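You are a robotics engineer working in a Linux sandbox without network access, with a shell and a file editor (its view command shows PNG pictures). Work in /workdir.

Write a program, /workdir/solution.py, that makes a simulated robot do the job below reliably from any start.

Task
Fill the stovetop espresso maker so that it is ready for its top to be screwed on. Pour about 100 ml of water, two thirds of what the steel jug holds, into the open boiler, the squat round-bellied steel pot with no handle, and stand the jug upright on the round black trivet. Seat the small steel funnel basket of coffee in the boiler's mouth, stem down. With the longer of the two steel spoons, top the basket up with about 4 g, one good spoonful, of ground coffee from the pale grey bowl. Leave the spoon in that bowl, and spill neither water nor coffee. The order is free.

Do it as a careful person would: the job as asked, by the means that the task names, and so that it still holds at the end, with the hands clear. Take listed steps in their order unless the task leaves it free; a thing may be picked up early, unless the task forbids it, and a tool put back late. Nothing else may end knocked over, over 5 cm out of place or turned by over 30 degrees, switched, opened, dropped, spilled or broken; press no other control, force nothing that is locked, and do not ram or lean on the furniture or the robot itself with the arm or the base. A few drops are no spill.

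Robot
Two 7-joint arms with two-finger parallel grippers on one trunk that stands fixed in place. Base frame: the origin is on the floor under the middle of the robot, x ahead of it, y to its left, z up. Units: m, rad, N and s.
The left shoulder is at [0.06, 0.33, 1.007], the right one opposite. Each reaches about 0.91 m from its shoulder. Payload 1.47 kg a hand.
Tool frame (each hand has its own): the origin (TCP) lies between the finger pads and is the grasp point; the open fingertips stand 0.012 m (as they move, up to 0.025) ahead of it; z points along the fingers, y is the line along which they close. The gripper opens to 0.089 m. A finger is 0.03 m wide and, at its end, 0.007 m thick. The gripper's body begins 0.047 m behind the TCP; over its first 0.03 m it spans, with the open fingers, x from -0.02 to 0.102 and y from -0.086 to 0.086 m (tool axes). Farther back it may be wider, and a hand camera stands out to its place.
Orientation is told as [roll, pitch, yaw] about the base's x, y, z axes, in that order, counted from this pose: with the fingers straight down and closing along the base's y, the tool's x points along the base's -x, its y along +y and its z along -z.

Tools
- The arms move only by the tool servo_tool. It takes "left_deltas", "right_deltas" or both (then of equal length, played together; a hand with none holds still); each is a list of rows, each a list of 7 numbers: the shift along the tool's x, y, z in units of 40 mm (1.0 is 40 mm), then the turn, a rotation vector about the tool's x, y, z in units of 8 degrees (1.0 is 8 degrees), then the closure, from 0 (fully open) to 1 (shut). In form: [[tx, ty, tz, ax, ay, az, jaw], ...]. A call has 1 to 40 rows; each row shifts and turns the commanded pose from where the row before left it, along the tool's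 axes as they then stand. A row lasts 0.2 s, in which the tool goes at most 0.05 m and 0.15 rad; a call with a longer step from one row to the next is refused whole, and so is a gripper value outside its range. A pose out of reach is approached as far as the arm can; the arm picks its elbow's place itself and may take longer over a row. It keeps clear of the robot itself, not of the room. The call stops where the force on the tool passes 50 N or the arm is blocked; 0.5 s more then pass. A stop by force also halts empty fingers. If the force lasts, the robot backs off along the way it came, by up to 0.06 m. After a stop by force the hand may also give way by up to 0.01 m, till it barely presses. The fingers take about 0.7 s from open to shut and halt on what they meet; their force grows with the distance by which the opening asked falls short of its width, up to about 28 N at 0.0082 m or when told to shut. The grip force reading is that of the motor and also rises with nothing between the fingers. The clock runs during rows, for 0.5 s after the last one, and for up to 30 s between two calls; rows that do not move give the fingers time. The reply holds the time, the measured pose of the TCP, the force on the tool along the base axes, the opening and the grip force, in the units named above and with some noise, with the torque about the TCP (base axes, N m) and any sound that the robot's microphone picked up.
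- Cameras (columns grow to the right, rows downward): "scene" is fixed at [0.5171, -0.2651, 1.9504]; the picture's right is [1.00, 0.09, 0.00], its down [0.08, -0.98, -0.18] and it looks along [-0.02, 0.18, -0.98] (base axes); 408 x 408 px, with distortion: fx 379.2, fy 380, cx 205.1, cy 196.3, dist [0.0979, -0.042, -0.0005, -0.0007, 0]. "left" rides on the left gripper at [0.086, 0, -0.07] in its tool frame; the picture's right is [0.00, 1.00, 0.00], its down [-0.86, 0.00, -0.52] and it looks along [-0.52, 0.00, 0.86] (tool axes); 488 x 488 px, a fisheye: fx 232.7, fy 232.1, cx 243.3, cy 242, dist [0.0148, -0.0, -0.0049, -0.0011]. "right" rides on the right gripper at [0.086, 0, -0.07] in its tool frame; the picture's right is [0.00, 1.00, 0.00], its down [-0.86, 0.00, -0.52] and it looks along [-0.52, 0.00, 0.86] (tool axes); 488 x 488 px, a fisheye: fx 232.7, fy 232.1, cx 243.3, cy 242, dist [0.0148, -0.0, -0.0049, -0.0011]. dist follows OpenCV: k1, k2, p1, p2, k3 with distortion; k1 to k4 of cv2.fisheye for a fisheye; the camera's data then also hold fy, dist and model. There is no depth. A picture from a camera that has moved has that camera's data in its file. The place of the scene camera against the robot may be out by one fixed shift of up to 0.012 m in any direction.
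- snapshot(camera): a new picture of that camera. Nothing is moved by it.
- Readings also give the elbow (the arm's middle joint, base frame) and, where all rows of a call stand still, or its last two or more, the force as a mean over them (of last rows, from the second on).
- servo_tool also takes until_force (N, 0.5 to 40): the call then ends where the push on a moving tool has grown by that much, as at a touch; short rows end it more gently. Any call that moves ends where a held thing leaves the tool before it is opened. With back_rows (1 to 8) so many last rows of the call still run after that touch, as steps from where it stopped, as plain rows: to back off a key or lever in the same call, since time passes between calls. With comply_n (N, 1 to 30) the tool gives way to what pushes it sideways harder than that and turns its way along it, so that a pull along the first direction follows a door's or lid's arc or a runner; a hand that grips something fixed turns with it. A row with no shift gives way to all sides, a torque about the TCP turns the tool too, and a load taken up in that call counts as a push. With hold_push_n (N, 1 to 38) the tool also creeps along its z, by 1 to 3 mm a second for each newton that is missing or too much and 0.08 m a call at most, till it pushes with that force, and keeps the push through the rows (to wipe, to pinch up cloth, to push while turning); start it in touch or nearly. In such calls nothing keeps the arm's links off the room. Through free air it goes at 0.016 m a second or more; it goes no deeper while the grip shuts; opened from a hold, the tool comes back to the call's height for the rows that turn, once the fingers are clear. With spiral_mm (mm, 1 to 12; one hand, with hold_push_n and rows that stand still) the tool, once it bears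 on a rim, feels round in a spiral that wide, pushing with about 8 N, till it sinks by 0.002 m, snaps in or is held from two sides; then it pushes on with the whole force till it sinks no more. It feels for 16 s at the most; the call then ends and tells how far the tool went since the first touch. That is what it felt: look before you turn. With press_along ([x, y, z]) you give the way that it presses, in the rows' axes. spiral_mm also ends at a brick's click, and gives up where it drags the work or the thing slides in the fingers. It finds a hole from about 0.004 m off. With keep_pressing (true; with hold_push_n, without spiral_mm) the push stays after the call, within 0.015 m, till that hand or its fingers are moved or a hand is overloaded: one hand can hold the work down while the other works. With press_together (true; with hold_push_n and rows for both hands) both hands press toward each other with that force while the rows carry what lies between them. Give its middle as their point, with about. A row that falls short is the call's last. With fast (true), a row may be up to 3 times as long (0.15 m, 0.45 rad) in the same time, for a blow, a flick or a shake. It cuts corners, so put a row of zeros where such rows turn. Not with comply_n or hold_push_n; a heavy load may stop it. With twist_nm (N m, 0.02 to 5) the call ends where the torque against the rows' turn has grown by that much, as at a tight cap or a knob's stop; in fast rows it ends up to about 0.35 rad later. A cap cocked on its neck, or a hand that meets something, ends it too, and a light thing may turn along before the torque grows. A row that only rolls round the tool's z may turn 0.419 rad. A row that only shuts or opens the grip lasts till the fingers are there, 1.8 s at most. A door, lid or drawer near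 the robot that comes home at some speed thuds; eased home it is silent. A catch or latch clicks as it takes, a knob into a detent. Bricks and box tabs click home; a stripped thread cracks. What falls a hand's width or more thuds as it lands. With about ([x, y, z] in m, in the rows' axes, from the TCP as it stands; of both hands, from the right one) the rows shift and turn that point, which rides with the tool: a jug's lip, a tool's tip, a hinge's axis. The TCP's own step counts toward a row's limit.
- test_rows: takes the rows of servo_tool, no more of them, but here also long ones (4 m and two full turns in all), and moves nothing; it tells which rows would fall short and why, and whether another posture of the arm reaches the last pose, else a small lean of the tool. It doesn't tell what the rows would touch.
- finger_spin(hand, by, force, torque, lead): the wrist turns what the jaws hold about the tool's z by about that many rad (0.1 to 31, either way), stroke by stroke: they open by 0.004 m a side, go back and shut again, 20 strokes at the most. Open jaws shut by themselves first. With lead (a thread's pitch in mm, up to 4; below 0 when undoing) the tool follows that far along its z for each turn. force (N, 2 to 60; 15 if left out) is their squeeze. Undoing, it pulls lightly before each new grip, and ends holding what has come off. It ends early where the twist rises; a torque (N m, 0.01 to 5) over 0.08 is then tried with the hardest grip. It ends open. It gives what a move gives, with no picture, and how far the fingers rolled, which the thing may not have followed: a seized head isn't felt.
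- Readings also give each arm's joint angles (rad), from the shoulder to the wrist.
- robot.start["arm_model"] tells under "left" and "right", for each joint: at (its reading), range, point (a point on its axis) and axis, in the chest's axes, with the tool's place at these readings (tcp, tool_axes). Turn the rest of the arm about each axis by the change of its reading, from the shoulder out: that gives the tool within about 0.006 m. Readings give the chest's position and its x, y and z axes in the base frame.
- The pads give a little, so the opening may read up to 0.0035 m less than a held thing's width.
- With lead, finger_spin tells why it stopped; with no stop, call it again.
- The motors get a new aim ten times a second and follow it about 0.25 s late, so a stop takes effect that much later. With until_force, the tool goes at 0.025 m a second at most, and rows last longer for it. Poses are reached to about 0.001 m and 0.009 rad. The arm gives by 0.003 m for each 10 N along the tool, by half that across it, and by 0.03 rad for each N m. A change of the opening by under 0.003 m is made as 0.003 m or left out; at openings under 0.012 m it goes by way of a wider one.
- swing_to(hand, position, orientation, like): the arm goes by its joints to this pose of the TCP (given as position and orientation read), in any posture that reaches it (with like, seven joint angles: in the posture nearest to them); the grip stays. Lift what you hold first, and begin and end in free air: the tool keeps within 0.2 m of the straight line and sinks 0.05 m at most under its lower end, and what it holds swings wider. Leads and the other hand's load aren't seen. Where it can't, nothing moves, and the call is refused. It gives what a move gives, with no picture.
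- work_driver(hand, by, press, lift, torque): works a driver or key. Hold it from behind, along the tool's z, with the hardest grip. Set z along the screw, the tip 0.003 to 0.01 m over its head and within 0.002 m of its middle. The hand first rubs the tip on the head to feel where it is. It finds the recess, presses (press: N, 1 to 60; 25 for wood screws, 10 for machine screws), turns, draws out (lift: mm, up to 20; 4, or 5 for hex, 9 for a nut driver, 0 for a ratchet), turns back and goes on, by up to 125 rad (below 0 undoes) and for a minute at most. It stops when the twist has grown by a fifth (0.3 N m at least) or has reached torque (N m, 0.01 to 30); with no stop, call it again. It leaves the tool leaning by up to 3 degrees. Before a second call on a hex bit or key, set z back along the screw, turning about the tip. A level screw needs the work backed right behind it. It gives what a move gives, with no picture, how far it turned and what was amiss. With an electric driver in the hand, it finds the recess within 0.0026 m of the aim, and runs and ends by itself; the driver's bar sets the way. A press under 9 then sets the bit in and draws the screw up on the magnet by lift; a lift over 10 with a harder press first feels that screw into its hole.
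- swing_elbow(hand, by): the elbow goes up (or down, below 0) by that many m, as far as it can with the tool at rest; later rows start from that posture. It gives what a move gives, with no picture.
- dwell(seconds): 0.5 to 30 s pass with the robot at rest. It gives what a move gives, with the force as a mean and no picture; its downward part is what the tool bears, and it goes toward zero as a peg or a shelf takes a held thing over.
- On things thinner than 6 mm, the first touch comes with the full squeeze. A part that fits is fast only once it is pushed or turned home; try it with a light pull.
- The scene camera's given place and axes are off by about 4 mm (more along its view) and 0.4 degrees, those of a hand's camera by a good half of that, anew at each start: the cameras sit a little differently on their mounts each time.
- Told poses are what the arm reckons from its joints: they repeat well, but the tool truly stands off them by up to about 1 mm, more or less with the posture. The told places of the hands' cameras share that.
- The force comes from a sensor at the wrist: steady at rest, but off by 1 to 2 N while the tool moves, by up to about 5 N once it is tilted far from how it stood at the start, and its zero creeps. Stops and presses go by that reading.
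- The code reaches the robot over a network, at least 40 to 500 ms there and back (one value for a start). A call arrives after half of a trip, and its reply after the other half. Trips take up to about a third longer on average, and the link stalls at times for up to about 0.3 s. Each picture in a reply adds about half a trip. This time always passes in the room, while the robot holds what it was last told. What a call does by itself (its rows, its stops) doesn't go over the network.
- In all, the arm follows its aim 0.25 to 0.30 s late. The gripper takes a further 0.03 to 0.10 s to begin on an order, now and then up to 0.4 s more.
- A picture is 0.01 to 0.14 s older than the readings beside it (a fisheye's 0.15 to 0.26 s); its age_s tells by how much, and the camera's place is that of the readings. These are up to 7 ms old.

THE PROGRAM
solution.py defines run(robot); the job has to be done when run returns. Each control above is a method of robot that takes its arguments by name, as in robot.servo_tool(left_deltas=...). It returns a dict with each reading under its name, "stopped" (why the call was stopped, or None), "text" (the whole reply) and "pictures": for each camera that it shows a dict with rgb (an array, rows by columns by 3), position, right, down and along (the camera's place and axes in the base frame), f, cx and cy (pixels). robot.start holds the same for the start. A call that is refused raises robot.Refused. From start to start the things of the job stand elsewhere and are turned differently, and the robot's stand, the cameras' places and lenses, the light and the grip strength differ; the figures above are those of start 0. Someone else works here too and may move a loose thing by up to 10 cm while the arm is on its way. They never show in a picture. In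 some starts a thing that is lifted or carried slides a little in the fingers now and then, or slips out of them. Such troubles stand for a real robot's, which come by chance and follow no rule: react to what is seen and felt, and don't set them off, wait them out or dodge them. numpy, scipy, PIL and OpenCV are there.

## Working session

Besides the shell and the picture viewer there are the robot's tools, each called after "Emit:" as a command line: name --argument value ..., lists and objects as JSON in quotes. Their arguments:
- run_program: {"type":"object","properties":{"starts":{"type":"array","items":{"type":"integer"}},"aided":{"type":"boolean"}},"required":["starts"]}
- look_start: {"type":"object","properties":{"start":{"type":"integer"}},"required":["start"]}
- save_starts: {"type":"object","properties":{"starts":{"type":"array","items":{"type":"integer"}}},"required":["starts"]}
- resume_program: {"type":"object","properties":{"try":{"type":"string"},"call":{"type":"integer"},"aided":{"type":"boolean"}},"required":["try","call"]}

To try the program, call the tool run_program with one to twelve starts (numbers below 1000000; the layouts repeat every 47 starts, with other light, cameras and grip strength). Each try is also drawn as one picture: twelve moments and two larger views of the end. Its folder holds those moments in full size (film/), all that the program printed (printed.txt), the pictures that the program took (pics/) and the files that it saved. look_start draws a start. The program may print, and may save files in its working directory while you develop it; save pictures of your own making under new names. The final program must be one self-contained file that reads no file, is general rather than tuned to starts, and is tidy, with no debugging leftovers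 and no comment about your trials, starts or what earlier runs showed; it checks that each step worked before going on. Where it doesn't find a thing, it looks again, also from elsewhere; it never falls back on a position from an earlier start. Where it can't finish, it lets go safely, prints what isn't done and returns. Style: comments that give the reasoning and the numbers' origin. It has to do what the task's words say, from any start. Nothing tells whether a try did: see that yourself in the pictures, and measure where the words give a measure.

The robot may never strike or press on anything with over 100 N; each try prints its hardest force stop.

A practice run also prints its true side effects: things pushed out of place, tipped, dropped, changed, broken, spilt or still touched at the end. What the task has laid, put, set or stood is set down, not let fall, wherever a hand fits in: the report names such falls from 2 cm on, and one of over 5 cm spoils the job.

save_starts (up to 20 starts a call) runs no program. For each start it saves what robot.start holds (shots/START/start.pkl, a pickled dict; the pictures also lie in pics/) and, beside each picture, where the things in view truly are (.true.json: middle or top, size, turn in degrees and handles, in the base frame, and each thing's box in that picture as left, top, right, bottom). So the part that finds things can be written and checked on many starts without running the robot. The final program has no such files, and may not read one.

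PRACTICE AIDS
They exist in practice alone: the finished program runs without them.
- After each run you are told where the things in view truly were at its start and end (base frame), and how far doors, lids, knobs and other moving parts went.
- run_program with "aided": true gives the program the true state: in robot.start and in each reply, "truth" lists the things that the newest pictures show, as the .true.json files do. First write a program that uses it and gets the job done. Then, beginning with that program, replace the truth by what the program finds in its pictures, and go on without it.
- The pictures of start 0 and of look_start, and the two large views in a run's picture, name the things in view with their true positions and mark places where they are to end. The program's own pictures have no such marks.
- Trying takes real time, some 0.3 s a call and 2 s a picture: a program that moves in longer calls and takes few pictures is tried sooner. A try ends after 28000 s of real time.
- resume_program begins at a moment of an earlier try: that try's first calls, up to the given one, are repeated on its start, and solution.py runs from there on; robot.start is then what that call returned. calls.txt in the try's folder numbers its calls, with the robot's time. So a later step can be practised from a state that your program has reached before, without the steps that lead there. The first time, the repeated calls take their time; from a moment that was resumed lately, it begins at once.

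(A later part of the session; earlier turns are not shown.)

```bash
cd /workdir && ls && ls src dev && wc -l src/*.py dev/*.py && cat src/a_head.py
```

```text
__pycache__
dev
pics
runs
shots
solution.py
src
start0
tmp
dev:
base.py
build.sh
cal.py
cam.py
d_job_v1.py
e1.py
e2.py
e3.py
e4.py
e5.py
e6.py
e7.py
e8.py
e9.py
f1.py
fake.py
hook.py
k1.py
kin.py
lib.py
model.py
model.sh
mont.py
pre.py
r1.py
r2.py
r3.py
r4.py
r5.py
r6.py
r7.py
r8.py
sum.sh
tab.py
v1.py
v2.py
v3.py
v4.py

src:
a_head.py
b_see.py
c_arm.py
d_job.py
   105 src/a_head.py
    69 src/b_see.py
   155 src/c_arm.py
   599 src/d_job.py
    40 dev/base.py
    43 dev/cal.py
    43 dev/cam.py
   449 dev/d_job_v1.py
    22 dev/e1.py
    41 dev/e2.py
    40 dev/e3.py
    40 dev/e4.py
    29 dev/e5.py
    43 dev/e6.py
    44 dev/e7.py
    38 dev/e8.py
    43 dev/e9.py
    14 dev/f1.py
    87 dev/fake.py
    63 dev/hook.py
    13 dev/k1.py
    28 dev/kin.py
     9 dev/lib.py
     2 dev/model.py
    15 dev/mont.py
     8 dev/pre.py
     9 dev/r1.py
    17 dev/r2.py
    26 dev/r3.py
    21 dev/r4.py
    11 dev/r5.py
    26 dev/r6.py
     8 dev/r7.py
    22 dev/r8.py
    16 dev/tab.py
    14 dev/v1.py
    12 dev/v2.py
    17 dev/v3.py
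     9 dev/v4.py
  2290 total
"""Fill a stovetop espresso maker: water, funnel basket, one spoonful of coffee.

The hand cameras find every thing by its known outline. Each move is chosen from
several candidates, tried first on a model of the arm. Units: m, rad, N, s.
"""
from collections import namedtuple

import cv2
import numpy as np
from scipy.optimize import least_squares
from scipy.spatial.transform import Rotation

DEG = np.pi / 180
X, Y, Z = np.eye(3)

# Heights above the floor and sizes of the things, measured on this kitchen.
COUNTER = 0.910
HOB = 0.912
JUG_RIM = 1.020
BOILER_RIM = 0.979
BASKET_RIM = 0.972      # standing on its stem
SEATED_RIM = 0.981      # lying on the boiler's rim
BOWL_RIM = 0.972
TRIVET_TOP = 0.928
SPOON_RIM = 0.926       # the edge of its head, as it lies on the hob

# Each thing as upright cylinders to keep clear of: offset along its heading, radius, top.
BULK = {
    'jug': [(0, 0.046, JUG_RIM), (0.062, 0.022, JUG_RIM - 0.01)],
    'boiler': [(0, 0.036, SEATED_RIM), (0, 0.052, 0.955)],
    'basket': [(0, 0.035, BASKET_RIM)],
    'bowl': [(0, 0.066, BOWL_RIM)],
    'trivet': [(0, 0.096, TRIVET_TOP)],
    'spoon': [(s, 0.025, 0.930) for s in (0, -0.045, -0.09, -0.135)],
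}


class Setback(Exception):
    """A step did not go as it should; it may be tried again."""


# ---------------------------------------------------------------- poses (4 x 4)

def turn(axis, angle):
    return Rotation.from_rotvec(axis * angle).as_matrix()


def heading(bearing):
    return np.array([np.cos(bearing), np.sin(bearing), 0])


def bearing_of(vector):
    return np.arctan2(vector[1], vector[0])


def wrap(angle):
    return (angle + np.pi) % (2 * np.pi) - np.pi


def pose(position, axes=np.eye(3)):
    result = np.eye(4)
    result[:3, :3], result[:3, 3] = axes, position
    return result


def shifted(frame, shift):
    return pose(frame[:3, 3] + shift, frame[:3, :3])


def at_height(frame, height):
    return shifted(frame, Z * (height - frame[2, 3]))


def hand(bearing, lean=0.0, side=0.0):
    """Axes of a hand that points down, with its camera on the side of `bearing`.

    `lean` swings the fingertips toward that bearing, `side` to the left of it.
    """
    return turn(Z, bearing) @ turn(X, side) @ turn(Y, -lean) @ np.diag([1.0, -1.0, -1.0])


def blend(first, second, share):
    """The poses `share` of the way between two stacks of poses."""
    between = Rotation.from_matrix(first[..., :3, :3].swapaxes(-1, -2) @ second[..., :3, :3])
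    result = first + (second - first) * share
    result[..., :3, :3] = first[..., :3, :3] @ Rotation.from_rotvec(between.as_rotvec() * share).as_matrix()
    return result


def apart(first, second):
    """Distance and angle between poses."""
    cosine = ((first[..., :3, :3] * second[..., :3, :3]).sum((-1, -2)) - 1) / 2
    return np.linalg.norm(first[..., :3, 3] - second[..., :3, 3], axis=-1), np.arccos(np.clip(cosine, -1, 1))


def ways(start, end):
    """Two routes from pose to pose, turning about the vertical either way round.

    The last joint cannot make a full turn, so often only one of them works.
    """
    angle = wrap(bearing_of(end[:3, 1]) - bearing_of(start[:3, 1]))
    untwisted = pose(end[:3, 3], turn(Z, -angle) @ end[:3, :3])
    steps = [(share, blend(start, untwisted, share)) for share in (0.25, 0.5, 0.75, 1.0)]
    return [[pose(step[:3, 3], turn(Z, whole * share) @ step[:3, :3]) for share, step in steps]
            for whole in (angle, angle - np.copysign(2 * np.pi, angle))]
```

```bash
cd /workdir && cat src/b_see.py src/c_arm.py
```

```text
# ---------------------------------------------------------------- seeing

class View:
    """A hand camera's picture, with its place corrected by the measured `mount` error."""

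    def __init__(self, picture, mount):
        self.rgb = np.ascontiguousarray(picture['rgb'])
        axes = Rotation.from_matrix([picture['right'], picture['down'], picture['along']]).as_matrix()
        self.position = np.array(picture['position']) + mount[:3] @ axes
        self.axes = Rotation.from_rotvec(mount[3:]).as_matrix() @ axes
        self.focal = np.array([picture['f'], picture['fy']])
        self.centre = np.array([picture['cx'], picture['cy']])
        self.lens = np.r_[np.array(picture['dist'])[3::-1], 1]

    def pixels(self, points):
        """Where points appear in the fisheye picture."""
        seen = (points - self.position) @ self.axes.T
        across = np.hypot(seen[..., 0], seen[..., 1]) + 1e-9
        angle = np.arctan2(across, seen[..., 2])
        return seen[..., :2] * (angle * np.polyval(self.lens, angle ** 2) / across)[..., None] * self.focal + self.centre

    def sample(self, points):
        """The colours at a grid of points."""
        return cv2.remap(self.rgb, self.pixels(points).astype(np.float32), None, cv2.INTER_CUBIC)


def sheet(frame, reach, step):
    """A square grid of points in a frame's x-y plane; columns go along x, rows along y."""
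    ticks = np.arange(-round(reach / step), round(reach / step) + 1) * step
    return frame[:3, 3] + ticks[None, :, None] * frame[:3, 0] + ticks[:, None, None] * frame[:3, 1]


def mount_error(pictures):
    """How a hand camera really sits: the shift and turn that make its views of the counter agree."""
    views = [View(picture, np.zeros(6)) for picture in pictures]
    step, reach = 0.001, 0.25
    marks = []
    for view in views:
        centre = np.r_[view.position[:2], COUNTER]
        flat = cv2.cvtColor(view.sample(sheet(pose(centre), reach, step)), cv2.COLOR_RGB2GRAY)
        spots, looks = cv2.SIFT_create(1500, contrastThreshold=0.02).detectAndCompute(flat, None)
        # OpenCV's SIFT reports its spots a quarter of a pixel too far along both axes.
        points = np.array([centre + np.r_[(np.array(spot.pt) - 0.25) * step - reach, 0] for spot in spots])
        marks.append((points, looks / np.linalg.norm(looks, axis=1, keepdims=True)))
    pairs = []
    for i, (points, looks) in enumerate(marks):
        for j, (others, other_looks) in enumerate(marks[:i]):
            likeness = looks @ other_looks.T * (np.linalg.norm(points[:, None] - others, axis=2) < 0.02)
            best = likeness.argmax(1)
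            sure = (likeness.max(1) > 0.94) & (likeness.argmax(0)[best] == np.arange(len(best)))
            pairs.append([(k, (spots - views[k].position) @ views[k].axes.T)
                          for k, spots in ((i, points[sure]), (j, others[best[sure]]))])

    def misses(mount):
        def landing(index, rays):
            view = View(pictures[index], mount)
            rays = rays @ view.axes
            return view.position[:2] + rays[:, :2] * (COUNTER - view.position[2]) / rays[:, 2:]
        return np.concatenate([(landing(*first) - landing(*second)).ravel() for first, second in pairs])

    def costs(mount):
        # Misses count less beyond 0.5 mm (speckles off the counter's plane, wrong pairs);
        # the error itself is expected to be some 2 mm and 4 mrad.
        miss = misses(mount) / 0.0005
        return np.r_[miss / (1 + miss ** 2) ** 0.25, mount[:3] / 0.002, mount[3:] / 0.004]

    return least_squares(costs, np.zeros(6), x_scale=1e-3).x


# ---------------------------------------------------------------- the arms

class Arm:
    """One arm: its newest readings, a model of its joints, and smooth moves."""

    def __init__(self, robot, side):
        self.robot, self.side, self.reply = robot, side, robot.start
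        self.outward = 1 if side == 'left' else -1
        self.jaw = 0.0
        self.mount = np.zeros(6)
        model = robot.start['arm_model'][side]
        chest, axes = np.array(robot.start['chest position']), np.array(robot.start['chest axes'])
        self.rest = np.array(model['at'])
        self.low, self.high = np.array(model['range']).T
        self.points = chest + np.array(model['point']) @ axes
        self.axes = np.array(model['axis']) @ axes
        self.axes /= np.linalg.norm(self.axes, axis=1, keepdims=True)
        self.crosses = [np.cross(np.eye(3), axis) for axis in self.axes]
        self.tool = pose(chest + np.array(model['tcp']) @ axes,
                         Rotation.from_matrix((np.array(model['tool_axes']) @ axes).T).as_matrix())
        self.shoulder = self.points[0]

    def read(self, name):
        return np.array(self.reply[f'{self.side}_{name}'], float)

    @property
    def now(self):
        axes = Rotation.from_euler('xyz', self.read('orientation')).as_matrix() @ hand(np.pi)
        return pose(self.read('position'), axes)

    @property
    def gap(self):
        return float(self.read('finger_gap'))

    def away(self, point):
        """The bearing from the shoulder to a point."""
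        return bearing_of(point[:2] - self.shoulder[:2])

    # ---- the model; all of it takes stacks of joint angles

    def chain(self, angles):
        """The tool's pose, and each joint's place and axis."""
        count = len(angles)
        spin, shift = np.tile(np.eye(3), (count, 1, 1)), np.zeros((count, 3))
        points, axes = np.empty((2, count, 7, 3))
        for i, cross in enumerate(self.crosses):
            change = (angles[:, i] - self.rest[i])[:, None, None]
            points[:, i], axes[:, i] = spin @ self.points[i] + shift, spin @ self.axes[i]
            spin = spin @ (np.eye(3) + np.sin(change) * cross + (1 - np.cos(change)) * (cross @ cross))
            shift = points[:, i] - spin @ self.points[i]
        moved = np.tile(np.eye(4), (count, 1, 1))
        moved[:, :3, :3], moved[:, :3, 3] = spin, shift
        return moved @ self.tool, points, axes

    def follow(self, angles, goals, rounds):
        """Go to the goals with the least motion of the joints, as the robot's servo does."""
        for _ in range(rounds):
            tools, points, axes = self.chain(angles)
            twist = Rotation.from_matrix(goals[:, :3, :3] @ tools[:, :3, :3].swapaxes(1, 2)).as_rotvec()
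            error = np.hstack([goals[:, :3, 3] - tools[:, :3, 3], twist])
            rates = np.concatenate([np.cross(axes, tools[:, None, :3, 3] - points), axes], 2)
            step = (rates @ np.linalg.solve(rates.swapaxes(1, 2) @ rates + 1e-4 * np.eye(6), error[..., None]))[..., 0]
            angles = angles + step / np.maximum(1, np.abs(step).max(1, keepdims=True) / 0.5)
        return angles

    def postures(self, goals):
        """Five postures for each goal, with the elbow up and more or less to one side."""
        sense = np.sign(self.axes[0, 2])
        seeds = [[sense * self.away(goal[:3, 3]) - swivel, 0.4, swivel, 1.4, 0, 1.3,
                  -sense * wrap(bearing_of(goal[:3, 1]) + np.pi / 2 - self.away(goal[:3, 3]))]
                 for goal in goals for swivel in (0, -0.5, 0.5, -1.1, 1.1)]
        return wrap(self.follow(np.array(seeds), np.repeat(goals, 5, 0), 14))

    def balls(self, angles, gap, load=()):
        """The hand, its load and the forearm as spheres (x, y, z, radius), fingertips first."""
        tools, points, _ = self.chain(angles)
        fingers = [(0, side * y, z, radius) for y, z, radius in (
            (gap / 2 + 0.004, 0.005, 0.016), (gap / 2 + 0.016, -0.025, 0.02),
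            (gap / 4 + 0.043, -0.06, 0.021), (0.025, -0.068, 0.022)) for side in (1, -1)]
        body = [(0, 0, -0.112, 0.058), (0, 0, -0.19, 0.05), (0.086, 0, -0.082, 0.027)]
        held = np.array(fingers + body + list(load))
        links = [points[:, 3] + (points[:, 4] - points[:, 3]) * share for share in (0, 0.35, 0.7, 1)]
        centres = np.concatenate([held[:, :3] @ tools[:, :3, :3].swapaxes(1, 2) + tools[:, None, :3, 3],
                                  np.stack(links, 1)], 1)
        radii = np.tile(np.r_[held[:, 3], [0.07] * 4], (len(angles), 1))
        return np.concatenate([centres, radii[..., None]], 2)

    # ---- real moves

    def move(self, route, speed=0.2, spin=0.6, jaw=None, **stops):
        """Go through these poses, easing in and out. Tells whether the move was stopped."""
        self.jaw = self.jaw if jaw is None else jaw
        route = np.array([self.now, *route])
        distance, angle = apart(route[:-1], route[1:])
        clock = np.r_[0, np.cumsum(np.maximum(distance / speed, angle / spin) + 1e-6)]
        # A row lasts 0.2 s; the first and last two are shorter steps.
        count = int(np.ceil(clock[-1] / 0.2)) + (2 if clock[-1] > 0.2 else 0)
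        pace = np.minimum(np.minimum(np.arange(1, count + 1), np.arange(count, 0, -1)), 3)
        rows, before = [], route[0]
        for place in np.interp(np.cumsum(pace) / pace.sum() * clock[-1], clock, np.arange(len(route))):
            leg = min(int(place), len(route) - 2)
            after = blend(route[leg], route[leg + 1], place - leg)
            step = np.linalg.solve(before, after)
            rows.append([*step[:3, 3] / 0.04, *Rotation.from_matrix(step[:3, :3]).as_rotvec() / (8 * DEG), self.jaw])
            before = after
        for batch in np.array_split(np.array(rows), int(np.ceil(count / 40))):
            self.reply = self.robot.servo_tool(**{f'{self.side}_deltas': batch.tolist()}, **stops)
            if self.reply['stopped']:
                return True
        return False

    def go(self, route, **pace):
        """A move through free air, which has to arrive."""
        if self.move(route, **pace):
            raise Setback(f'the {self.side} hand was stopped: {self.reply["stopped"]}')
        distance, angle = apart(self.now, route[-1])
        if distance > 0.008 or angle > 0.05:
            raise Setback(f'the {self.side} hand fell short')

    def feel(self, goal, force, speed=0.012):
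        """Creep toward a goal till the push has grown by `force`. Tells whether it touched."""
        return self.move([goal], speed=speed, until_force=force)

    def grip(self, jaw):
        self.jaw = jaw
        self.reply = self.robot.servo_tool(**{f'{self.side}_deltas': [[0] * 6 + [jaw]]})

    def slide(self, goal):
        """Creep to a goal past things close by. Tells whether it got there; one stop may be a mere jolt."""
        for _ in range(2):
            if not self.feel(goal, 2.5, speed=0.025) or apart(self.now, goal)[0] < 0.004:
                return True
        return False

    def swing(self, plan):
        """Go by the joints to the start of a plan's route."""
        goal, angles = plan.route[0], plan.angles[0]
        orientation = Rotation.from_matrix(goal[:3, :3] @ hand(np.pi).T).as_euler('xyz')
        try:
            self.reply = self.robot.swing_to(hand=self.side, position=goal[:3, 3].tolist(),
                                             orientation=orientation.tolist(), like=angles.tolist())
        except self.robot.Refused as refusal:
            raise Setback(f'the {self.side} arm would not swing: {refusal}')
        if self.reply['stopped']:
            raise Setback(f'the {self.side} arm was stopped: {self.reply["stopped"]}')

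    def lift_force(self, seconds=0.5):
        """The upward force on the hand at rest."""
        self.reply = self.robot.dwell(seconds=seconds)
        return self.read('mean force')[2]

    def picture(self):
        return self.robot.snapshot(camera=self.side)['pictures'][self.side]
```

```bash
cd /workdir && cat src/d_job.py
```

```text
# ---------------------------------------------------------------- the job

Option = namedtuple('Option', 'cost route note', defaults=[None])
Plan = namedtuple('Plan', 'cost route note angles')

OPEN_GAP = 0.089
# The opening of the shut fingers when they hold each thing.
HELD_GAP = {'jug': (0.070, 0.086), 'basket': (0.058, 0.073), 'spoon': (0.003, 0.018)}
# From this height up, a hand's joints may swing it about over everything on the counter.
SAFE_HEIGHT = 1.13

# Where the left hand looks over the counter from (x, y, z, bearing, lean); the right hand mirrors it.
# The views differ in place, bearing and lean, so that they also show how the camera sits.
SURVEY = [(0.42, 0.27, 1.16, -100 * DEG, 10 * DEG), (0.54, 0.14, 1.18, -15 * DEG, 30 * DEG),
          (0.37, 0.20, 1.13, 25 * DEG, 10 * DEG)]

# What is carried, as spheres (x, y, z, radius) in its own frame.
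LOAD = {
    'jug': [(*(0.028 * heading(a * 60 * DEG))[:2], -0.095, 0.016) for a in range(6)] + [(0, 0, -0.03, 0.045), (0.06, 0, -0.045, 0.03)],
    'basket': [(0, 0, -0.005, 0.035), (0, 0, -0.052, 0.012)],
    'spoon': [(0.012, 0, 0.004, 0.018), (-0.012, 0, 0.004, 0.018), (-0.15, 0, -0.003, 0.012)],
}

# The jug is held from the side with one finger through its handle, whose opening spans
# 0.945 to 0.995. It can neither swivel as it is tipped nor slide far.
JUG_GRIP_HEIGHT = 0.969
SPOUT = np.array([-0.0455, 0, 0])
WATER_ML = 100
NEWTON_PER_ML = 0.00981

# The spoon is pinched by its neck. There it arches highest over the hob and is nearly square;
# further back it is flat and rolls over between the pads.
SPOON_GRIP_BACK = 0.060
SPOON_JAW = 0.7
SPOON_TIP = np.array([0.029, 0, 0])
# The head's middle in a scoop: along the stroke from the bowl's middle, height, degrees of pitch.
STROKE = [(0, 1.02, 0), (-0.012, 0.99, 40), (-0.004, 0.956, 40), (0.011, 0.948, 28), (0.017, 0.958, 15), (0.016, 0.985, 0), (0.005, 1.01, 0)]
# The tip as the spoon is emptied: along from the basket's middle, height over its rim, degrees of pitch.
TIPPING = [(0.018, 0.045, 0), (0.016, 0.02, 0), (0.010, 0.008, 25), (0.004, 0.007, 45), (-0.002, 0.009, 80), (-0.002, 0.02, 80)]


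class Job:
    def __init__(self, robot):
        self.robot = robot
        self.left, self.right = Arm(robot, 'left'), Arm(robot, 'right')
        self.things = {}    # name: pose of its rim, for what stands about
        self.held = None    # the name of what a hand holds,
        self.in_hand = None  # and its pose in the tool's frame
        self.poured = 0.0

    def other(self, arm):
        return self.left if arm is self.right else self.right

    # ---- planning

    def clearances(self, arm, balls, touching):
        """For stacks of spheres, the least distance to each obstacle."""
        centres, radii = balls[..., :3], balls[..., 3]
        gaps, far = [], 0.7
        for name, thing in self.things.items():
            for offset, radius, top in BULK[name]:
                middle = thing[:2, 3] + offset * thing[:2, 0]
                far = max(far, middle[0] + radius)
                if name not in touching:
                    aside = np.linalg.norm(centres[..., :2] - middle, axis=-1) - radius
                    above = centres[..., 2] - top
                    gaps.append(np.hypot(aside.clip(0), above.clip(0)) + np.maximum(aside, above).clip(None, 0) - radii)
        # Jars and pans stand behind the things of the job; none of them is higher than 1.15.
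        gaps.append(np.maximum(far + 0.1 - centres[..., 0], centres[..., 2] - 1.15) - radii)
        gaps = [gap.min(-1) for gap in gaps]
        # The fingers may go down to the counter, the rest may not.
        gaps.append((centres[..., 4:, 2] - radii[..., 4:]).min(-1) - HOB)
        other = self.other(arm)
        avoid = other.balls(other.read('joint angles')[None], other.gap)[0]
        between = np.min([(np.linalg.norm(centres - ball[:3], axis=-1) - radii - ball[3]).min(-1) for ball in avoid], 0)
        return np.stack(gaps + [between - 0.02], -1)

    def plans(self, arm, options, swing=False, start=None, gap=None, load=(), touching=()):
        """The options that the arm can follow, best first.

        With `swing` the arm first goes by its joints to the start of a route, in a posture of
        its choice; else it sets out from where it is, or from the joint angles `start`.
        """
        if not options:
            return []
        routes = np.array([option.route for option in options])
        start = arm.read('joint angles') if start is None else start
        if swing:
            angles = arm.postures(routes[:, 0])
            routes = np.repeat(routes, len(angles) // len(options), 0)
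            trail = [start + (angles - start) * share for share in (0.2, 0.4, 0.6, 0.8, 1)]
        else:
            angles = np.tile(start, (len(options), 1))
            routes = np.concatenate([arm.chain(angles)[0][:, None], routes], 1)
            trail = []
        first, miss = max(len(trail) - 1, 0), np.zeros(len(routes))
        if swing:
            miss = apart(arm.chain(angles)[0], routes[:, 0])[0]
        for leg in range(routes.shape[1] - 1):
            distance, angle = apart(routes[:, leg], routes[:, leg + 1])
            count = int(max(distance.max() / 0.05, angle.max() / 0.3)) + 1
            for step in range(count):
                goals = blend(routes[:, leg], routes[:, leg + 1], (step + 1) / count)
                angles = arm.follow(angles, goals, 3)
                distance, angle = apart(arm.chain(angles)[0], goals)
                miss = np.maximum(miss, distance + 0.1 * angle)
                trail.append(angles)
        trail = np.stack(trail, 1)
        # Margins, as shares of a comfortable one. The elbow is straight at 0.4 rad, and the
        # arm gets in its own way with the elbow or the wrist folded beyond about 2.8 rad.
        low, high = arm.low + 0.05, arm.high - 0.05
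        low[3], high[3], high[5] = 0.62, 2.75, 2.6
        joints = np.minimum(trail - low, high - trail).min(1) / 0.35
        able = np.flatnonzero((miss < 0.002) & (joints.min(1) > 0))
        if not len(able):
            return []
        balls = arm.balls(trail[able].reshape(-1, 7), arm.gap if gap is None else gap, load)
        room = self.clearances(arm, balls, touching).reshape(len(able), trail.shape[1], -1).min(1) / 0.03
        margins = np.hstack([joints[able], room])
        travel = np.abs(np.diff(trail[able], axis=1, prepend=np.tile(start, (len(able), 1, 1)))).max(2).sum(1)
        # A swivelled shoulder brings the elbow down, so that counts against a route too.
        costs = ((1 - margins).clip(0) ** 2).sum(1) + 0.05 * travel + 0.1 * np.abs(trail[able, :, 2]).max(1)
        found = []
        for index, cost, margin in zip(able, costs, margins.min(1)):
            option = options[index * len(options) // len(routes)]
            if margin > 0:
                found.append(Plan(option.cost + cost, option.route, option.note, trail[index, first:]))
        return sorted(found, key=lambda plan: plan.cost)

    @staticmethod
    def best(purpose, plans):
        if not plans:
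            raise Setback(f'there is no way to {purpose}')
        return min(plans, key=lambda plan: plan.cost)

    @staticmethod
    def with_sequel(plans, sequels):
        """Of the best plans, those from whose end the work can go on, with the cost of that added."""
        return [plan._replace(cost=plan.cost + sequel.cost) for plan in plans[:8] for sequel in sequels(plan)[:1]]

    @staticmethod
    def overhead(arm, frame, height=SAFE_HEIGHT):
        """A pose raised to `height`, and drawn in as far as the arm needs to reach it."""
        raised = at_height(frame, max(height, frame[2, 3]))
        # The wrist lies 0.26 behind the TCP and easily gets 0.66 from the shoulder.
        wrist = raised[:3, 3] - 0.26 * raised[:3, 2] - arm.shoulder
        excess = np.hypot(*wrist[:2]) - np.sqrt(0.66 ** 2 - wrist[2] ** 2)
        return shifted(raised, -max(excess, 0) * heading(bearing_of(wrist)))

    def rise(self, arm):
        if arm.now[2, 3] < SAFE_HEIGHT - 0.01:
            arm.go([self.overhead(arm, arm.now, arm.now[2, 3] + 0.06), self.overhead(arm, arm.now)])

    def park(self, arm):
        """Take a hand out to its side, clear of the counter and of the other arm's work."""
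        spot = np.array([0.30, 0.48 * arm.outward, 1.22])
        if np.linalg.norm(arm.now[:3, 3] - spot) > 0.02:
            self.rise(arm)
            options = [Option(0, [pose(spot, hand(bearing * DEG))]) for bearing in range(0, 360, 30)]
            arm.swing(self.best('park', self.plans(arm, options, swing=True)))

    # ---- looking

    def view(self, arm):
        return View(arm.picture(), arm.mount)

    def tour(self, arm):
        """Pictures of the whole counter from a free hand."""
        self.park(self.other(arm))
        self.rise(arm)
        pictures = []
        for x, y, z, bearing, lean in SURVEY:
            spot = pose((x, y * arm.outward, z), hand(bearing * arm.outward, lean))
            for plan in self.plans(arm, [Option(0, [spot])], swing=True)[:1]:
                arm.swing(plan)
                pictures.append(arm.picture())
        return pictures

    def survey(self):
        views = []
        for arm in (self.left, self.right):
            pictures = [self.robot.start['pictures'][arm.side]] + self.tour(arm)
            arm.mount = mount_error(pictures)
            views += [View(picture, arm.mount) for picture in pictures]
        for name in BULK:
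            self.things[name] = self.find(name, views)

    def look(self, arm, name):
        """Find a thing again from where the hand is. Returns the motion from its old to its new pose."""
        old = self.things[name]
        self.things[name] = self.find(name, [self.view(arm)], old)
        return self.things[name] @ np.linalg.inv(old)

    def approach(self, arm, name, choose, jaw=0.0):
        """Bring an empty hand close to a thing, and return the rest of its route, aimed by a last look.

        `choose` makes the plan: the pose to swing to, the pose close by, the grip.
        """
        self.park(self.other(arm))
        for _ in range(4):
            self.rise(arm)
            planned, plan = self.things[name], choose(self.things[name])
            arm.swing(plan)
            for step in (blend(plan.route[0], plan.route[1], 0.5), plan.route[1], None):
                self.look(arm, name)
                distance, angle = apart(planned, self.things[name])
                if distance > 0.012 or angle > 10 * DEG:
                    break
                if step is None:
                    return [self.things[name] @ np.linalg.solve(planned, step) for step in plan.route[1:]]
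                arm.go([step], jaw=jaw)
        raise Setback(f'the {name} does not stay in its place')

    # ---- holding

    def take(self, arm, name):
        """Shut the fingers on a thing."""
        arm.grip(1.0)
        self.held, self.in_hand = name, np.linalg.solve(arm.now, self.things.pop(name))
        self.check_grip(arm)

    def check_grip(self, arm):
        least, most = HELD_GAP[self.held]
        if not least < arm.gap < most:
            raise Setback(f'the {self.held} is not in the fingers (opening {arm.gap:.3f})')

    def carry(self, arm, route, **pace):
        arm.go(route, **pace)
        self.check_grip(arm)

    def inspect(self, arm):
        self.view(arm)

    def release(self, arm, jaw=0.0):
        place = arm.now @ self.in_hand
        arm.grip(jaw)
        self.things[self.held] = pose(place[:3, 3], turn(Z, bearing_of(place[:, 0])))
        self.held = None

    @staticmethod
    def load(name, in_hand):
        return [(*(in_hand @ (x, y, z, 1))[:3], radius) for x, y, z, radius in LOAD[name]]

    def set_down(self, arm, down):
        """Lower what is held till it stands. A stop by force can be a mere jolt, so press once to be sure."""
        self.carry(arm, [shifted(down, 0.015 * Z)], speed=0.08)
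        hanging = arm.lift_force()
        for _ in range(4):
            if not arm.feel(shifted(down, -0.008 * Z), 3):
                break
            touch = arm.now
            arm.go([shifted(touch, -0.001 * Z)])
            print('press', arm.lift_force() - hanging, touch[2, 3] - down[2, 3])
            if arm.lift_force() - hanging > 1:
                return
        raise Setback(f'the {self.held} found nothing to stand on')

    # ---- water

    def over_boiler(self, in_hand, bearing, tilt, rise=0.0):
        """The hand's pose with the spout over the boiler and the jug's base toward `bearing`.

        The spout stays 0.035 above the rim, which the finger beneath it needs,
        and 0.010 short of the middle, as the water leaves it forward.
        """
        axes = turn(Z, bearing) @ turn(Y, -tilt)
        spout = self.things['boiler'][:3, 3] + 0.010 * heading(bearing) + (0.035 + rise) * Z
        return pose(spout - axes @ SPOUT, axes) @ np.linalg.inv(in_hand)

    def pour_plans(self, angles, in_hand):
        """Ways to carry the jug upright to the boiler, its base 0.02 over the rim, and to tip it there."""
        arm = self.right
        now = arm.chain(angles[None])[0][0]
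        lifted = shifted(now, (BOILER_RIM + 0.13 - (now @ in_hand)[2, 3]) * Z)
        options = []
        for bearing in np.arange(0, 360, 20) * DEG:
            tilts = [self.over_boiler(in_hand, bearing, tilt * DEG, rise) for tilt, rise in ((25, 0.07), (50, 0.02), (65, 0), (88, 0))]
            for way in ways(lifted, self.over_boiler(in_hand, bearing, 0, 0.095)):
                options.append(Option(0, [lifted, *way, *tilts], bearing))
        return self.plans(arm, options, start=angles, gap=0.083, load=self.load('jug', in_hand), touching=['jug', 'boiler'])

    def hook_plans(self, jugs):
        """Ways to take the jug from either side, for each of its poses, that lead on to the pour."""
        options = []
        for jug in jugs:
            for side in (1, -1):
                # Leaning less, the palm would meet the jug; leaning more, the wrist would graze the counter.
                axes = hand(bearing_of(jug[:, 0]) + side * np.pi / 2, 75 * DEG)
                # The spout makes the body reach 0.006 further on its side.
                grip = pose((*(jug[:2, 3] - 0.003 * jug[:2, 0]), JUG_GRIP_HEIGHT), axes)
                before = shifted(grip, -0.07 * axes[:, 2])
                options.append(Option(0, [at_height(before, SAFE_HEIGHT), before, grip], jug))
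        plans = self.plans(self.right, options, swing=True, gap=OPEN_GAP, touching=['jug'])
        return self.with_sequel(plans, lambda plan: self.pour_plans(plan.angles[-1], np.linalg.solve(plan.route[-1], plan.note)))

    def turn_jug(self):
        """Take the jug from above and turn it, just clear of the counter, so that its handle can be hooked."""
        arm = self.right

        def choose(jug):
            options = []
            for facing in (0, np.pi):
                # The rim stays 0.005 under the palm.
< truncated 30 characters >jug[:2, 3], JUG_RIM - 0.042), hand(bearing_of(jug[:, 0]) + facing))
                options.append(Option(0, [self.overhead(arm, grip), shifted(grip, 0.085 * Z), grip]))
            plans = self.plans(arm, options, swing=True, gap=OPEN_GAP, touching=['jug'])
            hooks = self.hook_plans([pose(jug[:3, 3], turn(Z, bearing * DEG)) for bearing in range(0, 360, 20)])
            return self.best('turn the jug', self.with_sequel(plans, lambda plan: turns(plan.angles[-1], np.linalg.solve(plan.route[-1], jug), hooks)))

        def turns(angles, in_hand, hooks):
            now = shifted(arm.chain(angles[None])[0][0], 0.012 * Z)
            options = [Option(hook.cost, [now, *way]) for hook in hooks
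                       for way in ways(now, shifted(hook.note @ np.linalg.inv(in_hand), 0.012 * Z))]
            self.hooks = hooks
            return self.plans(arm, options, start=angles, gap=0.078, load=self.load('jug', in_hand)[-2:], touching=['jug'])

        above, grip = self.approach(arm, 'jug', choose)
        arm.go([above], speed=0.05)
        if not arm.slide(grip):
            raise Setback('the fingers did not pass round the jug')
        self.take(arm, 'jug')
        plan = self.best('turn the jug', turns(arm.read('joint angles'), self.in_hand, self.hooks))
        self.carry(arm, plan.route[:1], speed=0.04)
        self.carry(arm, plan.route[1:], speed=0.06)
        self.set_down(arm, shifted(plan.route[-1], -0.015 * Z))
        self.release(arm)
        arm.go([shifted(arm.now, 0.07 * Z)], speed=0.08)

    def lift_jug(self):
        arm = self.right
        self.park(self.left)
        self.rise(arm)
        if min([plan.cost for plan in self.hook_plans([self.things['jug']])], default=np.inf) > 2:
            self.turn_jug()
        before, grip = self.approach(arm, 'jug', lambda jug: self.best('hook the jug', self.hook_plans([jug])))
        arm.go([before], speed=0.05)
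        if not arm.slide(grip):
            raise Setback('the fingers did not pass round the jug')
        self.take(arm, 'jug')
        self.carry(arm, [shifted(arm.now, 0.02 * Z)], speed=0.05)
        self.inspect(arm)

    def weigh(self, arm, frame, count):
        """The upward force at a pose. Each move leaves the sensor off by some 0.1 N, so take several."""
        forces = []
        for _ in range(count):
            arm.go([shifted(frame, 0.006 * Z), frame], speed=0.05)
            forces.append(arm.lift_force())
        print('weigh', np.round(forces, 2))
        return np.mean(forces)

    def pour(self):
        arm = self.right
        self.lift_jug()
        plan = self.best('pour', self.pour_plans(arm.read('joint angles'), self.in_hand))
        self.carry(arm, plan.route[:1], speed=0.1)
        self.carry(arm, plan.route[1:5], speed=0.12, spin=0.45)
        self.look(arm, 'boiler')

        def tipped(tilt, rise=0.0):
            return self.over_boiler(self.in_hand, plan.note, tilt * DEG, rise)

        self.carry(arm, [tipped(25, 0.07), tipped(50, 0.02)], speed=0.08, spin=0.3)
        self.look(arm, 'boiler')
        ready = arm.now
        full = self.weigh(arm, ready, 6)
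        tilt = 74
        while True:
            self.look(arm, 'boiler')
            self.carry(arm, [tipped(60)], spin=0.2)
            self.carry(arm, [tipped(t) for t in np.linspace(60, tilt, 4)[1:]], spin=0.08)
            arm.lift_force(2.5)
            self.view(arm)
            self.carry(arm, [tipped(60), ready], spin=0.3)
            self.poured = (self.weigh(arm, ready, 5) - full) / NEWTON_PER_ML
            print('tilt', tilt, 'poured', self.poured)
            if self.poured > WATER_ML - 8 or tilt >= 88:
                break
            tilt = min(tilt + min((WATER_ML - self.poured) / 9, 7), 88)
        self.carry(arm, [tipped(25, 0.07), tipped(0, 0.095)], speed=0.08, spin=0.4)

    def stand_jug(self):
        arm = self.right
        self.inspect(arm)
        middle, options = self.things['trivet'][:3, 3], []
        for bearing in np.arange(0, 360, 20) * DEG:
            down = pose(middle + (JUG_RIM - COUNTER) * Z, turn(Z, bearing)) @ np.linalg.inv(self.in_hand)
            out = shifted(down, -0.07 * down[:3, 2])
            options += [Option(0, [*way, down, out, at_height(out, SAFE_HEIGHT)]) for way in ways(arm.now, at_height(down, arm.now[2, 3]))]
        plan = self.best('stand the jug', self.plans(arm, options, load=self.load('jug', self.in_hand), touching=['trivet']))
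        self.carry(arm, plan.route[:4], speed=0.15, spin=0.5)
        self.set_down(arm, self.look(arm, 'trivet') @ plan.route[4])
        self.release(arm)
        if not arm.slide(shifted(arm.now, -0.07 * arm.now[:3, 2])):
            raise Setback('the finger is caught in the handle')
        self.rise(arm)
        self.view(arm)

    # ---- basket

    def seat_basket(self):
        arm = self.left
        # The fingertips, 0.0195 ahead of the TCP at this opening, reach 0.008 below the flange.
        depth = 0.0115

        def choose(basket):
            options = []
            for bearing in arm.away(basket[:3, 3]) + np.arange(-90, 91, 30) * DEG:
                grip = pose(basket[:3, 3] + depth * Z, hand(bearing))
                options.append(Option(0, [self.overhead(arm, grip), shifted(grip, 0.055 * Z), grip]))
            return self.best('take the basket', self.plans(arm, options, swing=True, gap=OPEN_GAP, touching=['basket']))

        above, grip = self.approach(arm, 'basket', choose)
        arm.go([above, grip], speed=0.06)
        for jaw in (0.16, 0.2, 0.24, 0.28):
            arm.grip(jaw)
        self.take(arm, 'basket')
        lifted = at_height(grip, BOILER_RIM + 0.095)
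        self.carry(arm, [lifted], speed=0.08)
        self.inspect(arm)
        mouth = self.things['boiler'][:3, 3]
        options = []
        for bearing in arm.away(mouth) + np.arange(-120, 121, 30) * DEG:
            seat = pose((*mouth[:2], SEATED_RIM + depth), hand(bearing))
            for way in ways(lifted, self.overhead(arm, seat, lifted[2, 3])):
                options.append(Option(0, [*way, shifted(seat, 0.045 * Z), seat]))
        plan = self.best('seat the basket', self.plans(arm, options, load=self.load('basket', self.in_hand), touching=['boiler']))
        self.carry(arm, plan.route[:4], speed=0.12, spin=0.5)
        motion = self.look(arm, 'boiler')
        near, seat = [motion @ step for step in plan.route[4:]]
        self.carry(arm, [near], speed=0.06)
        seat = self.look(arm, 'boiler') @ seat
        arm.go([at_height(seat, near[2, 3] - 0.01)], speed=0.05)
        arm.feel(shifted(seat, -0.002 * Z), 2)
        print('seat short by', arm.now[2, 3] - seat[2, 3])
        self.view(arm)
        self.release(arm, 0.15)
        del self.things['basket']
        arm.go([shifted(arm.now, 0.055 * Z)], speed=0.08)
        self.view(arm)

    # ---- coffee

    @staticmethod
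    def spoon_grip(facing, lean, side=0.0):
        """The hand's pose in the frame of a spoon that lies flat."""
        axes = hand(facing * DEG, lean * DEG, side * DEG)
        # The fingertips' lowest corner goes down to the hob beside the neck.
        corner = np.array([-0.015 * np.clip(lean / 15, -1, 1), 0, 0.025])
        return pose((-SPOON_GRIP_BACK - 0.01 * (facing != 0 or lean < 20), 0, HOB - SPOON_RIM) - axes @ corner, axes)

    def spoon_plans(self, arm, spoons, grips):
        """Ways down to the spoon, for each of its poses and each (cost, grip)."""
        options = []
        for spoon in spoons:
            for cost, grip in grips:
                down = spoon @ grip
                options.append(Option(cost, [self.overhead(arm, down), self.overhead(arm, down, down[2, 3] + 0.04), down], (spoon, grip)))
        return self.plans(arm, options, swing=True, gap=(1 - SPOON_JAW) * OPEN_GAP, touching=['spoon'])

    def lift_spoon(self, arm, grips):
        above, down = self.approach(arm, 'spoon', lambda spoon: self.best('take the spoon', self.spoon_plans(arm, [spoon], grips)), SPOON_JAW)
        arm.go([above, shifted(down, 0.018 * Z)], speed=0.08)
        arm.feel(shifted(down, -0.006 * Z), 3)
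        arm.go([shifted(arm.now, 0.0007 * Z)])
        # A first pinch centres the spoon, which may roll as it is pushed; let go, it lies flat again.
        arm.grip(0.89)
        arm.grip(0.84)
        self.take(arm, 'spoon')
        self.carry(arm, [self.overhead(arm, arm.now, arm.now[2, 3] + 0.04)], speed=0.08)
        self.inspect(arm)

    @staticmethod
    def spoon_path(in_hand, target, bearing, steps, point=np.zeros(3)):
        """The hand's poses that take a point of the spoon through steps of (along, up, pitch) from a target."""
        poses = []
        for along, up, pitch in steps:
            axes = turn(Z, bearing) @ turn(Y, pitch * DEG)
            poses.append(pose(target + along * heading(bearing) + up * Z - axes @ point, axes) @ np.linalg.inv(in_hand))
        return poses

    def scooping_grips(self):
        """The grips with which the left arm can scoop from the bowl, each with its cost."""
        arm, bowl, grips = self.left, self.things['bowl'][:3, 3], []
        for lean in (25, 35, 45, 55, 62):
            grip = self.spoon_grip(0, lean)
            paths = [self.spoon_path(np.linalg.inv(grip), bowl * (1, 1, 0), arm.away(bowl) + bearing * DEG, STROKE) for bearing in range(-60, 61, 30)]
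            options = [Option(0, [self.overhead(arm, path[0]), *path]) for path in paths]
            grips += [(plan.cost + abs(lean - 35) / 100, grip) for plan in self.plans(arm, options, swing=True, gap=0.007, touching=['bowl', 'spoon'])[:1]]
        return grips

    def move_spoon(self, wanted):
        """Lay the spoon where one of the wanted grips can take it, or at least nearer to the left arm."""
        spoon, places = self.things['spoon'], []
        for x in (0.52, 0.60, 0.68):
            for y in (-0.14, -0.04, 0.06, 0.2, 0.34):
                for bearing in self.left.away(np.array([x, y])) + np.array([-50, 0, 50, 115, 180, -115]) * DEG:
                    place = pose((x, y, SPOON_RIM) + SPOON_GRIP_BACK * heading(bearing), turn(Z, bearing))
                    balls = np.array([self.load('spoon', shifted(place, 0.04 * Z))])
                    if self.clearances(self.left, np.tile(balls, (1, 2, 1)), ['spoon'])[0, :-3].min() > 0.04:
                        places.append(place)
        worth = [3 + 10 * np.linalg.norm(place[:2, 3] - self.left.shoulder[:2]) for place in places]
        for plan in self.spoon_plans(self.left, places, wanted):
            index = next(i for i, place in enumerate(places) if place is plan.note[0])
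            worth[index] = min(worth[index], plan.cost)
        # Tilted sideways the pads meet the neck askew, so that is the last resort.
        grips = [(abs(lean) / 100 + abs(side) / 12, self.spoon_grip(facing, lean, side))
                 for facing in (0, 180) for lean in (-20, 0, 20, 35, 50) for side in (0, -12, 12, -24, 24, -34, 34)]
        choices = []
        for arm in (self.left, self.right):
            picks = {}
            for pick in self.spoon_plans(arm, [spoon], grips):
                picks.setdefault(id(pick.note[1]), pick)
            for pick in list(picks.values())[:3]:
                for put in self.spoon_plans(arm, places, [(0, pick.note[1])]):
                    index = next(i for i, place in enumerate(places) if place is put.note[0])
                    choices.append(Plan(pick.cost + put.cost + worth[index], put.route, (arm, *put.note), None))
        arm, place, grip = self.best('move the spoon', choices).note
        self.lift_spoon(arm, [(0, grip)])
        self.rise(arm)
        plan = self.best('lay the spoon down', self.spoon_plans(arm, [place], [(0, grip)]))
        arm.swing(plan)
        self.carry(arm, plan.route[1:2])
        self.carry(arm, [shifted(plan.route[2], 0.012 * Z)], speed=0.08)
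        arm.feel(shifted(plan.route[2], -0.006 * Z), 2)
        self.release(arm, SPOON_JAW)
        arm.go(plan.route[1:2], speed=0.08)

    def take_spoon(self):
        for _ in range(4):
            for arm in (self.left, self.right):
                self.rise(arm)
            self.park(self.right)
            wanted = self.scooping_grips()
            if self.spoon_plans(self.left, [self.things['spoon']], wanted):
                return self.lift_spoon(self.left, wanted)
            self.park(self.left)
            self.move_spoon(wanted)
        raise Setback('the spoon cannot be brought within reach')

    def bring_spoon(self, purpose, name, target, steps, point=np.zeros(3), **pace):
        """Carry the spoon level to the start of a path at a thing. Returns the path's bearing."""
        arm = self.left
        lifted = self.overhead(arm, arm.now, arm.now[2, 3] + 1.02 - (arm.now @ self.in_hand)[2, 3])
        options = []
        for bearing in np.arange(0, 360, 15) * DEG:
            path = self.spoon_path(self.in_hand, target, bearing, steps, point)
            options += [Option(0, [lifted, *way, *path[1:]], bearing) for way in ways(lifted, path[0])]
        plan = self.best(purpose, self.plans(arm, options, load=self.load('spoon', self.in_hand), touching=[name]))
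        self.carry(arm, plan.route[:5], **pace)
        return plan.note

    def scoop(self):
        arm = self.left
        bearing = self.bring_spoon('scoop', 'bowl', self.things['bowl'][:3, 3] * (1, 1, 0), STROKE, speed=0.15)
        self.look(arm, 'bowl')
        path = self.spoon_path(self.in_hand, self.things['bowl'][:3, 3] * (1, 1, 0), bearing, STROKE)
        self.carry(arm, path[1:2], speed=0.1)
        self.carry(arm, path[2:], speed=0.03, spin=0.25)
        self.inspect(arm)

    def tip_in(self):
        arm = self.left
        bearing = self.bring_spoon('empty the spoon', 'boiler', self.things['boiler'][:3, 3], TIPPING, SPOON_TIP, speed=0.12, spin=0.5)
        self.look(arm, 'boiler')
        path = self.spoon_path(self.in_hand, self.things['boiler'][:3, 3] + 0.002 * Z, bearing, TIPPING, SPOON_TIP)
        self.carry(arm, path[:2], speed=0.05)
        self.view(arm)
        self.carry(arm, path[2:], speed=0.03, spin=0.2)
        self.view(arm)
        self.carry(arm, path[:1], speed=0.08)
        self.view(arm)

    def leave_spoon(self):
        arm = self.left
        steps = [(0.01, 1.02, 0), (0.018, 0.985, 20), (0.018, 0.959, 14)]
        bearing = self.bring_spoon('leave the spoon', 'bowl', self.things['bowl'][:3, 3] * (1, 1, 0), steps, speed=0.15)
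        self.look(arm, 'bowl')
        path = self.spoon_path(self.in_hand, self.things['bowl'][:3, 3] * (1, 1, 0), bearing, steps)
        self.carry(arm, path[1:], speed=0.04)
        self.release(arm, 0.8)
        del self.things['spoon']
        arm.go([self.overhead(arm, arm.now, arm.now[2, 3] + 0.05)], speed=0.05)
        self.view(arm)
        self.park(arm)


def run(robot):
    job = Job(robot)
    job.survey()
    job.pour()
    job.stand_jug()
    job.seat_basket()
    job.take_spoon()
    job.scoop()
    job.tip_in()
    job.leave_spoon()
```

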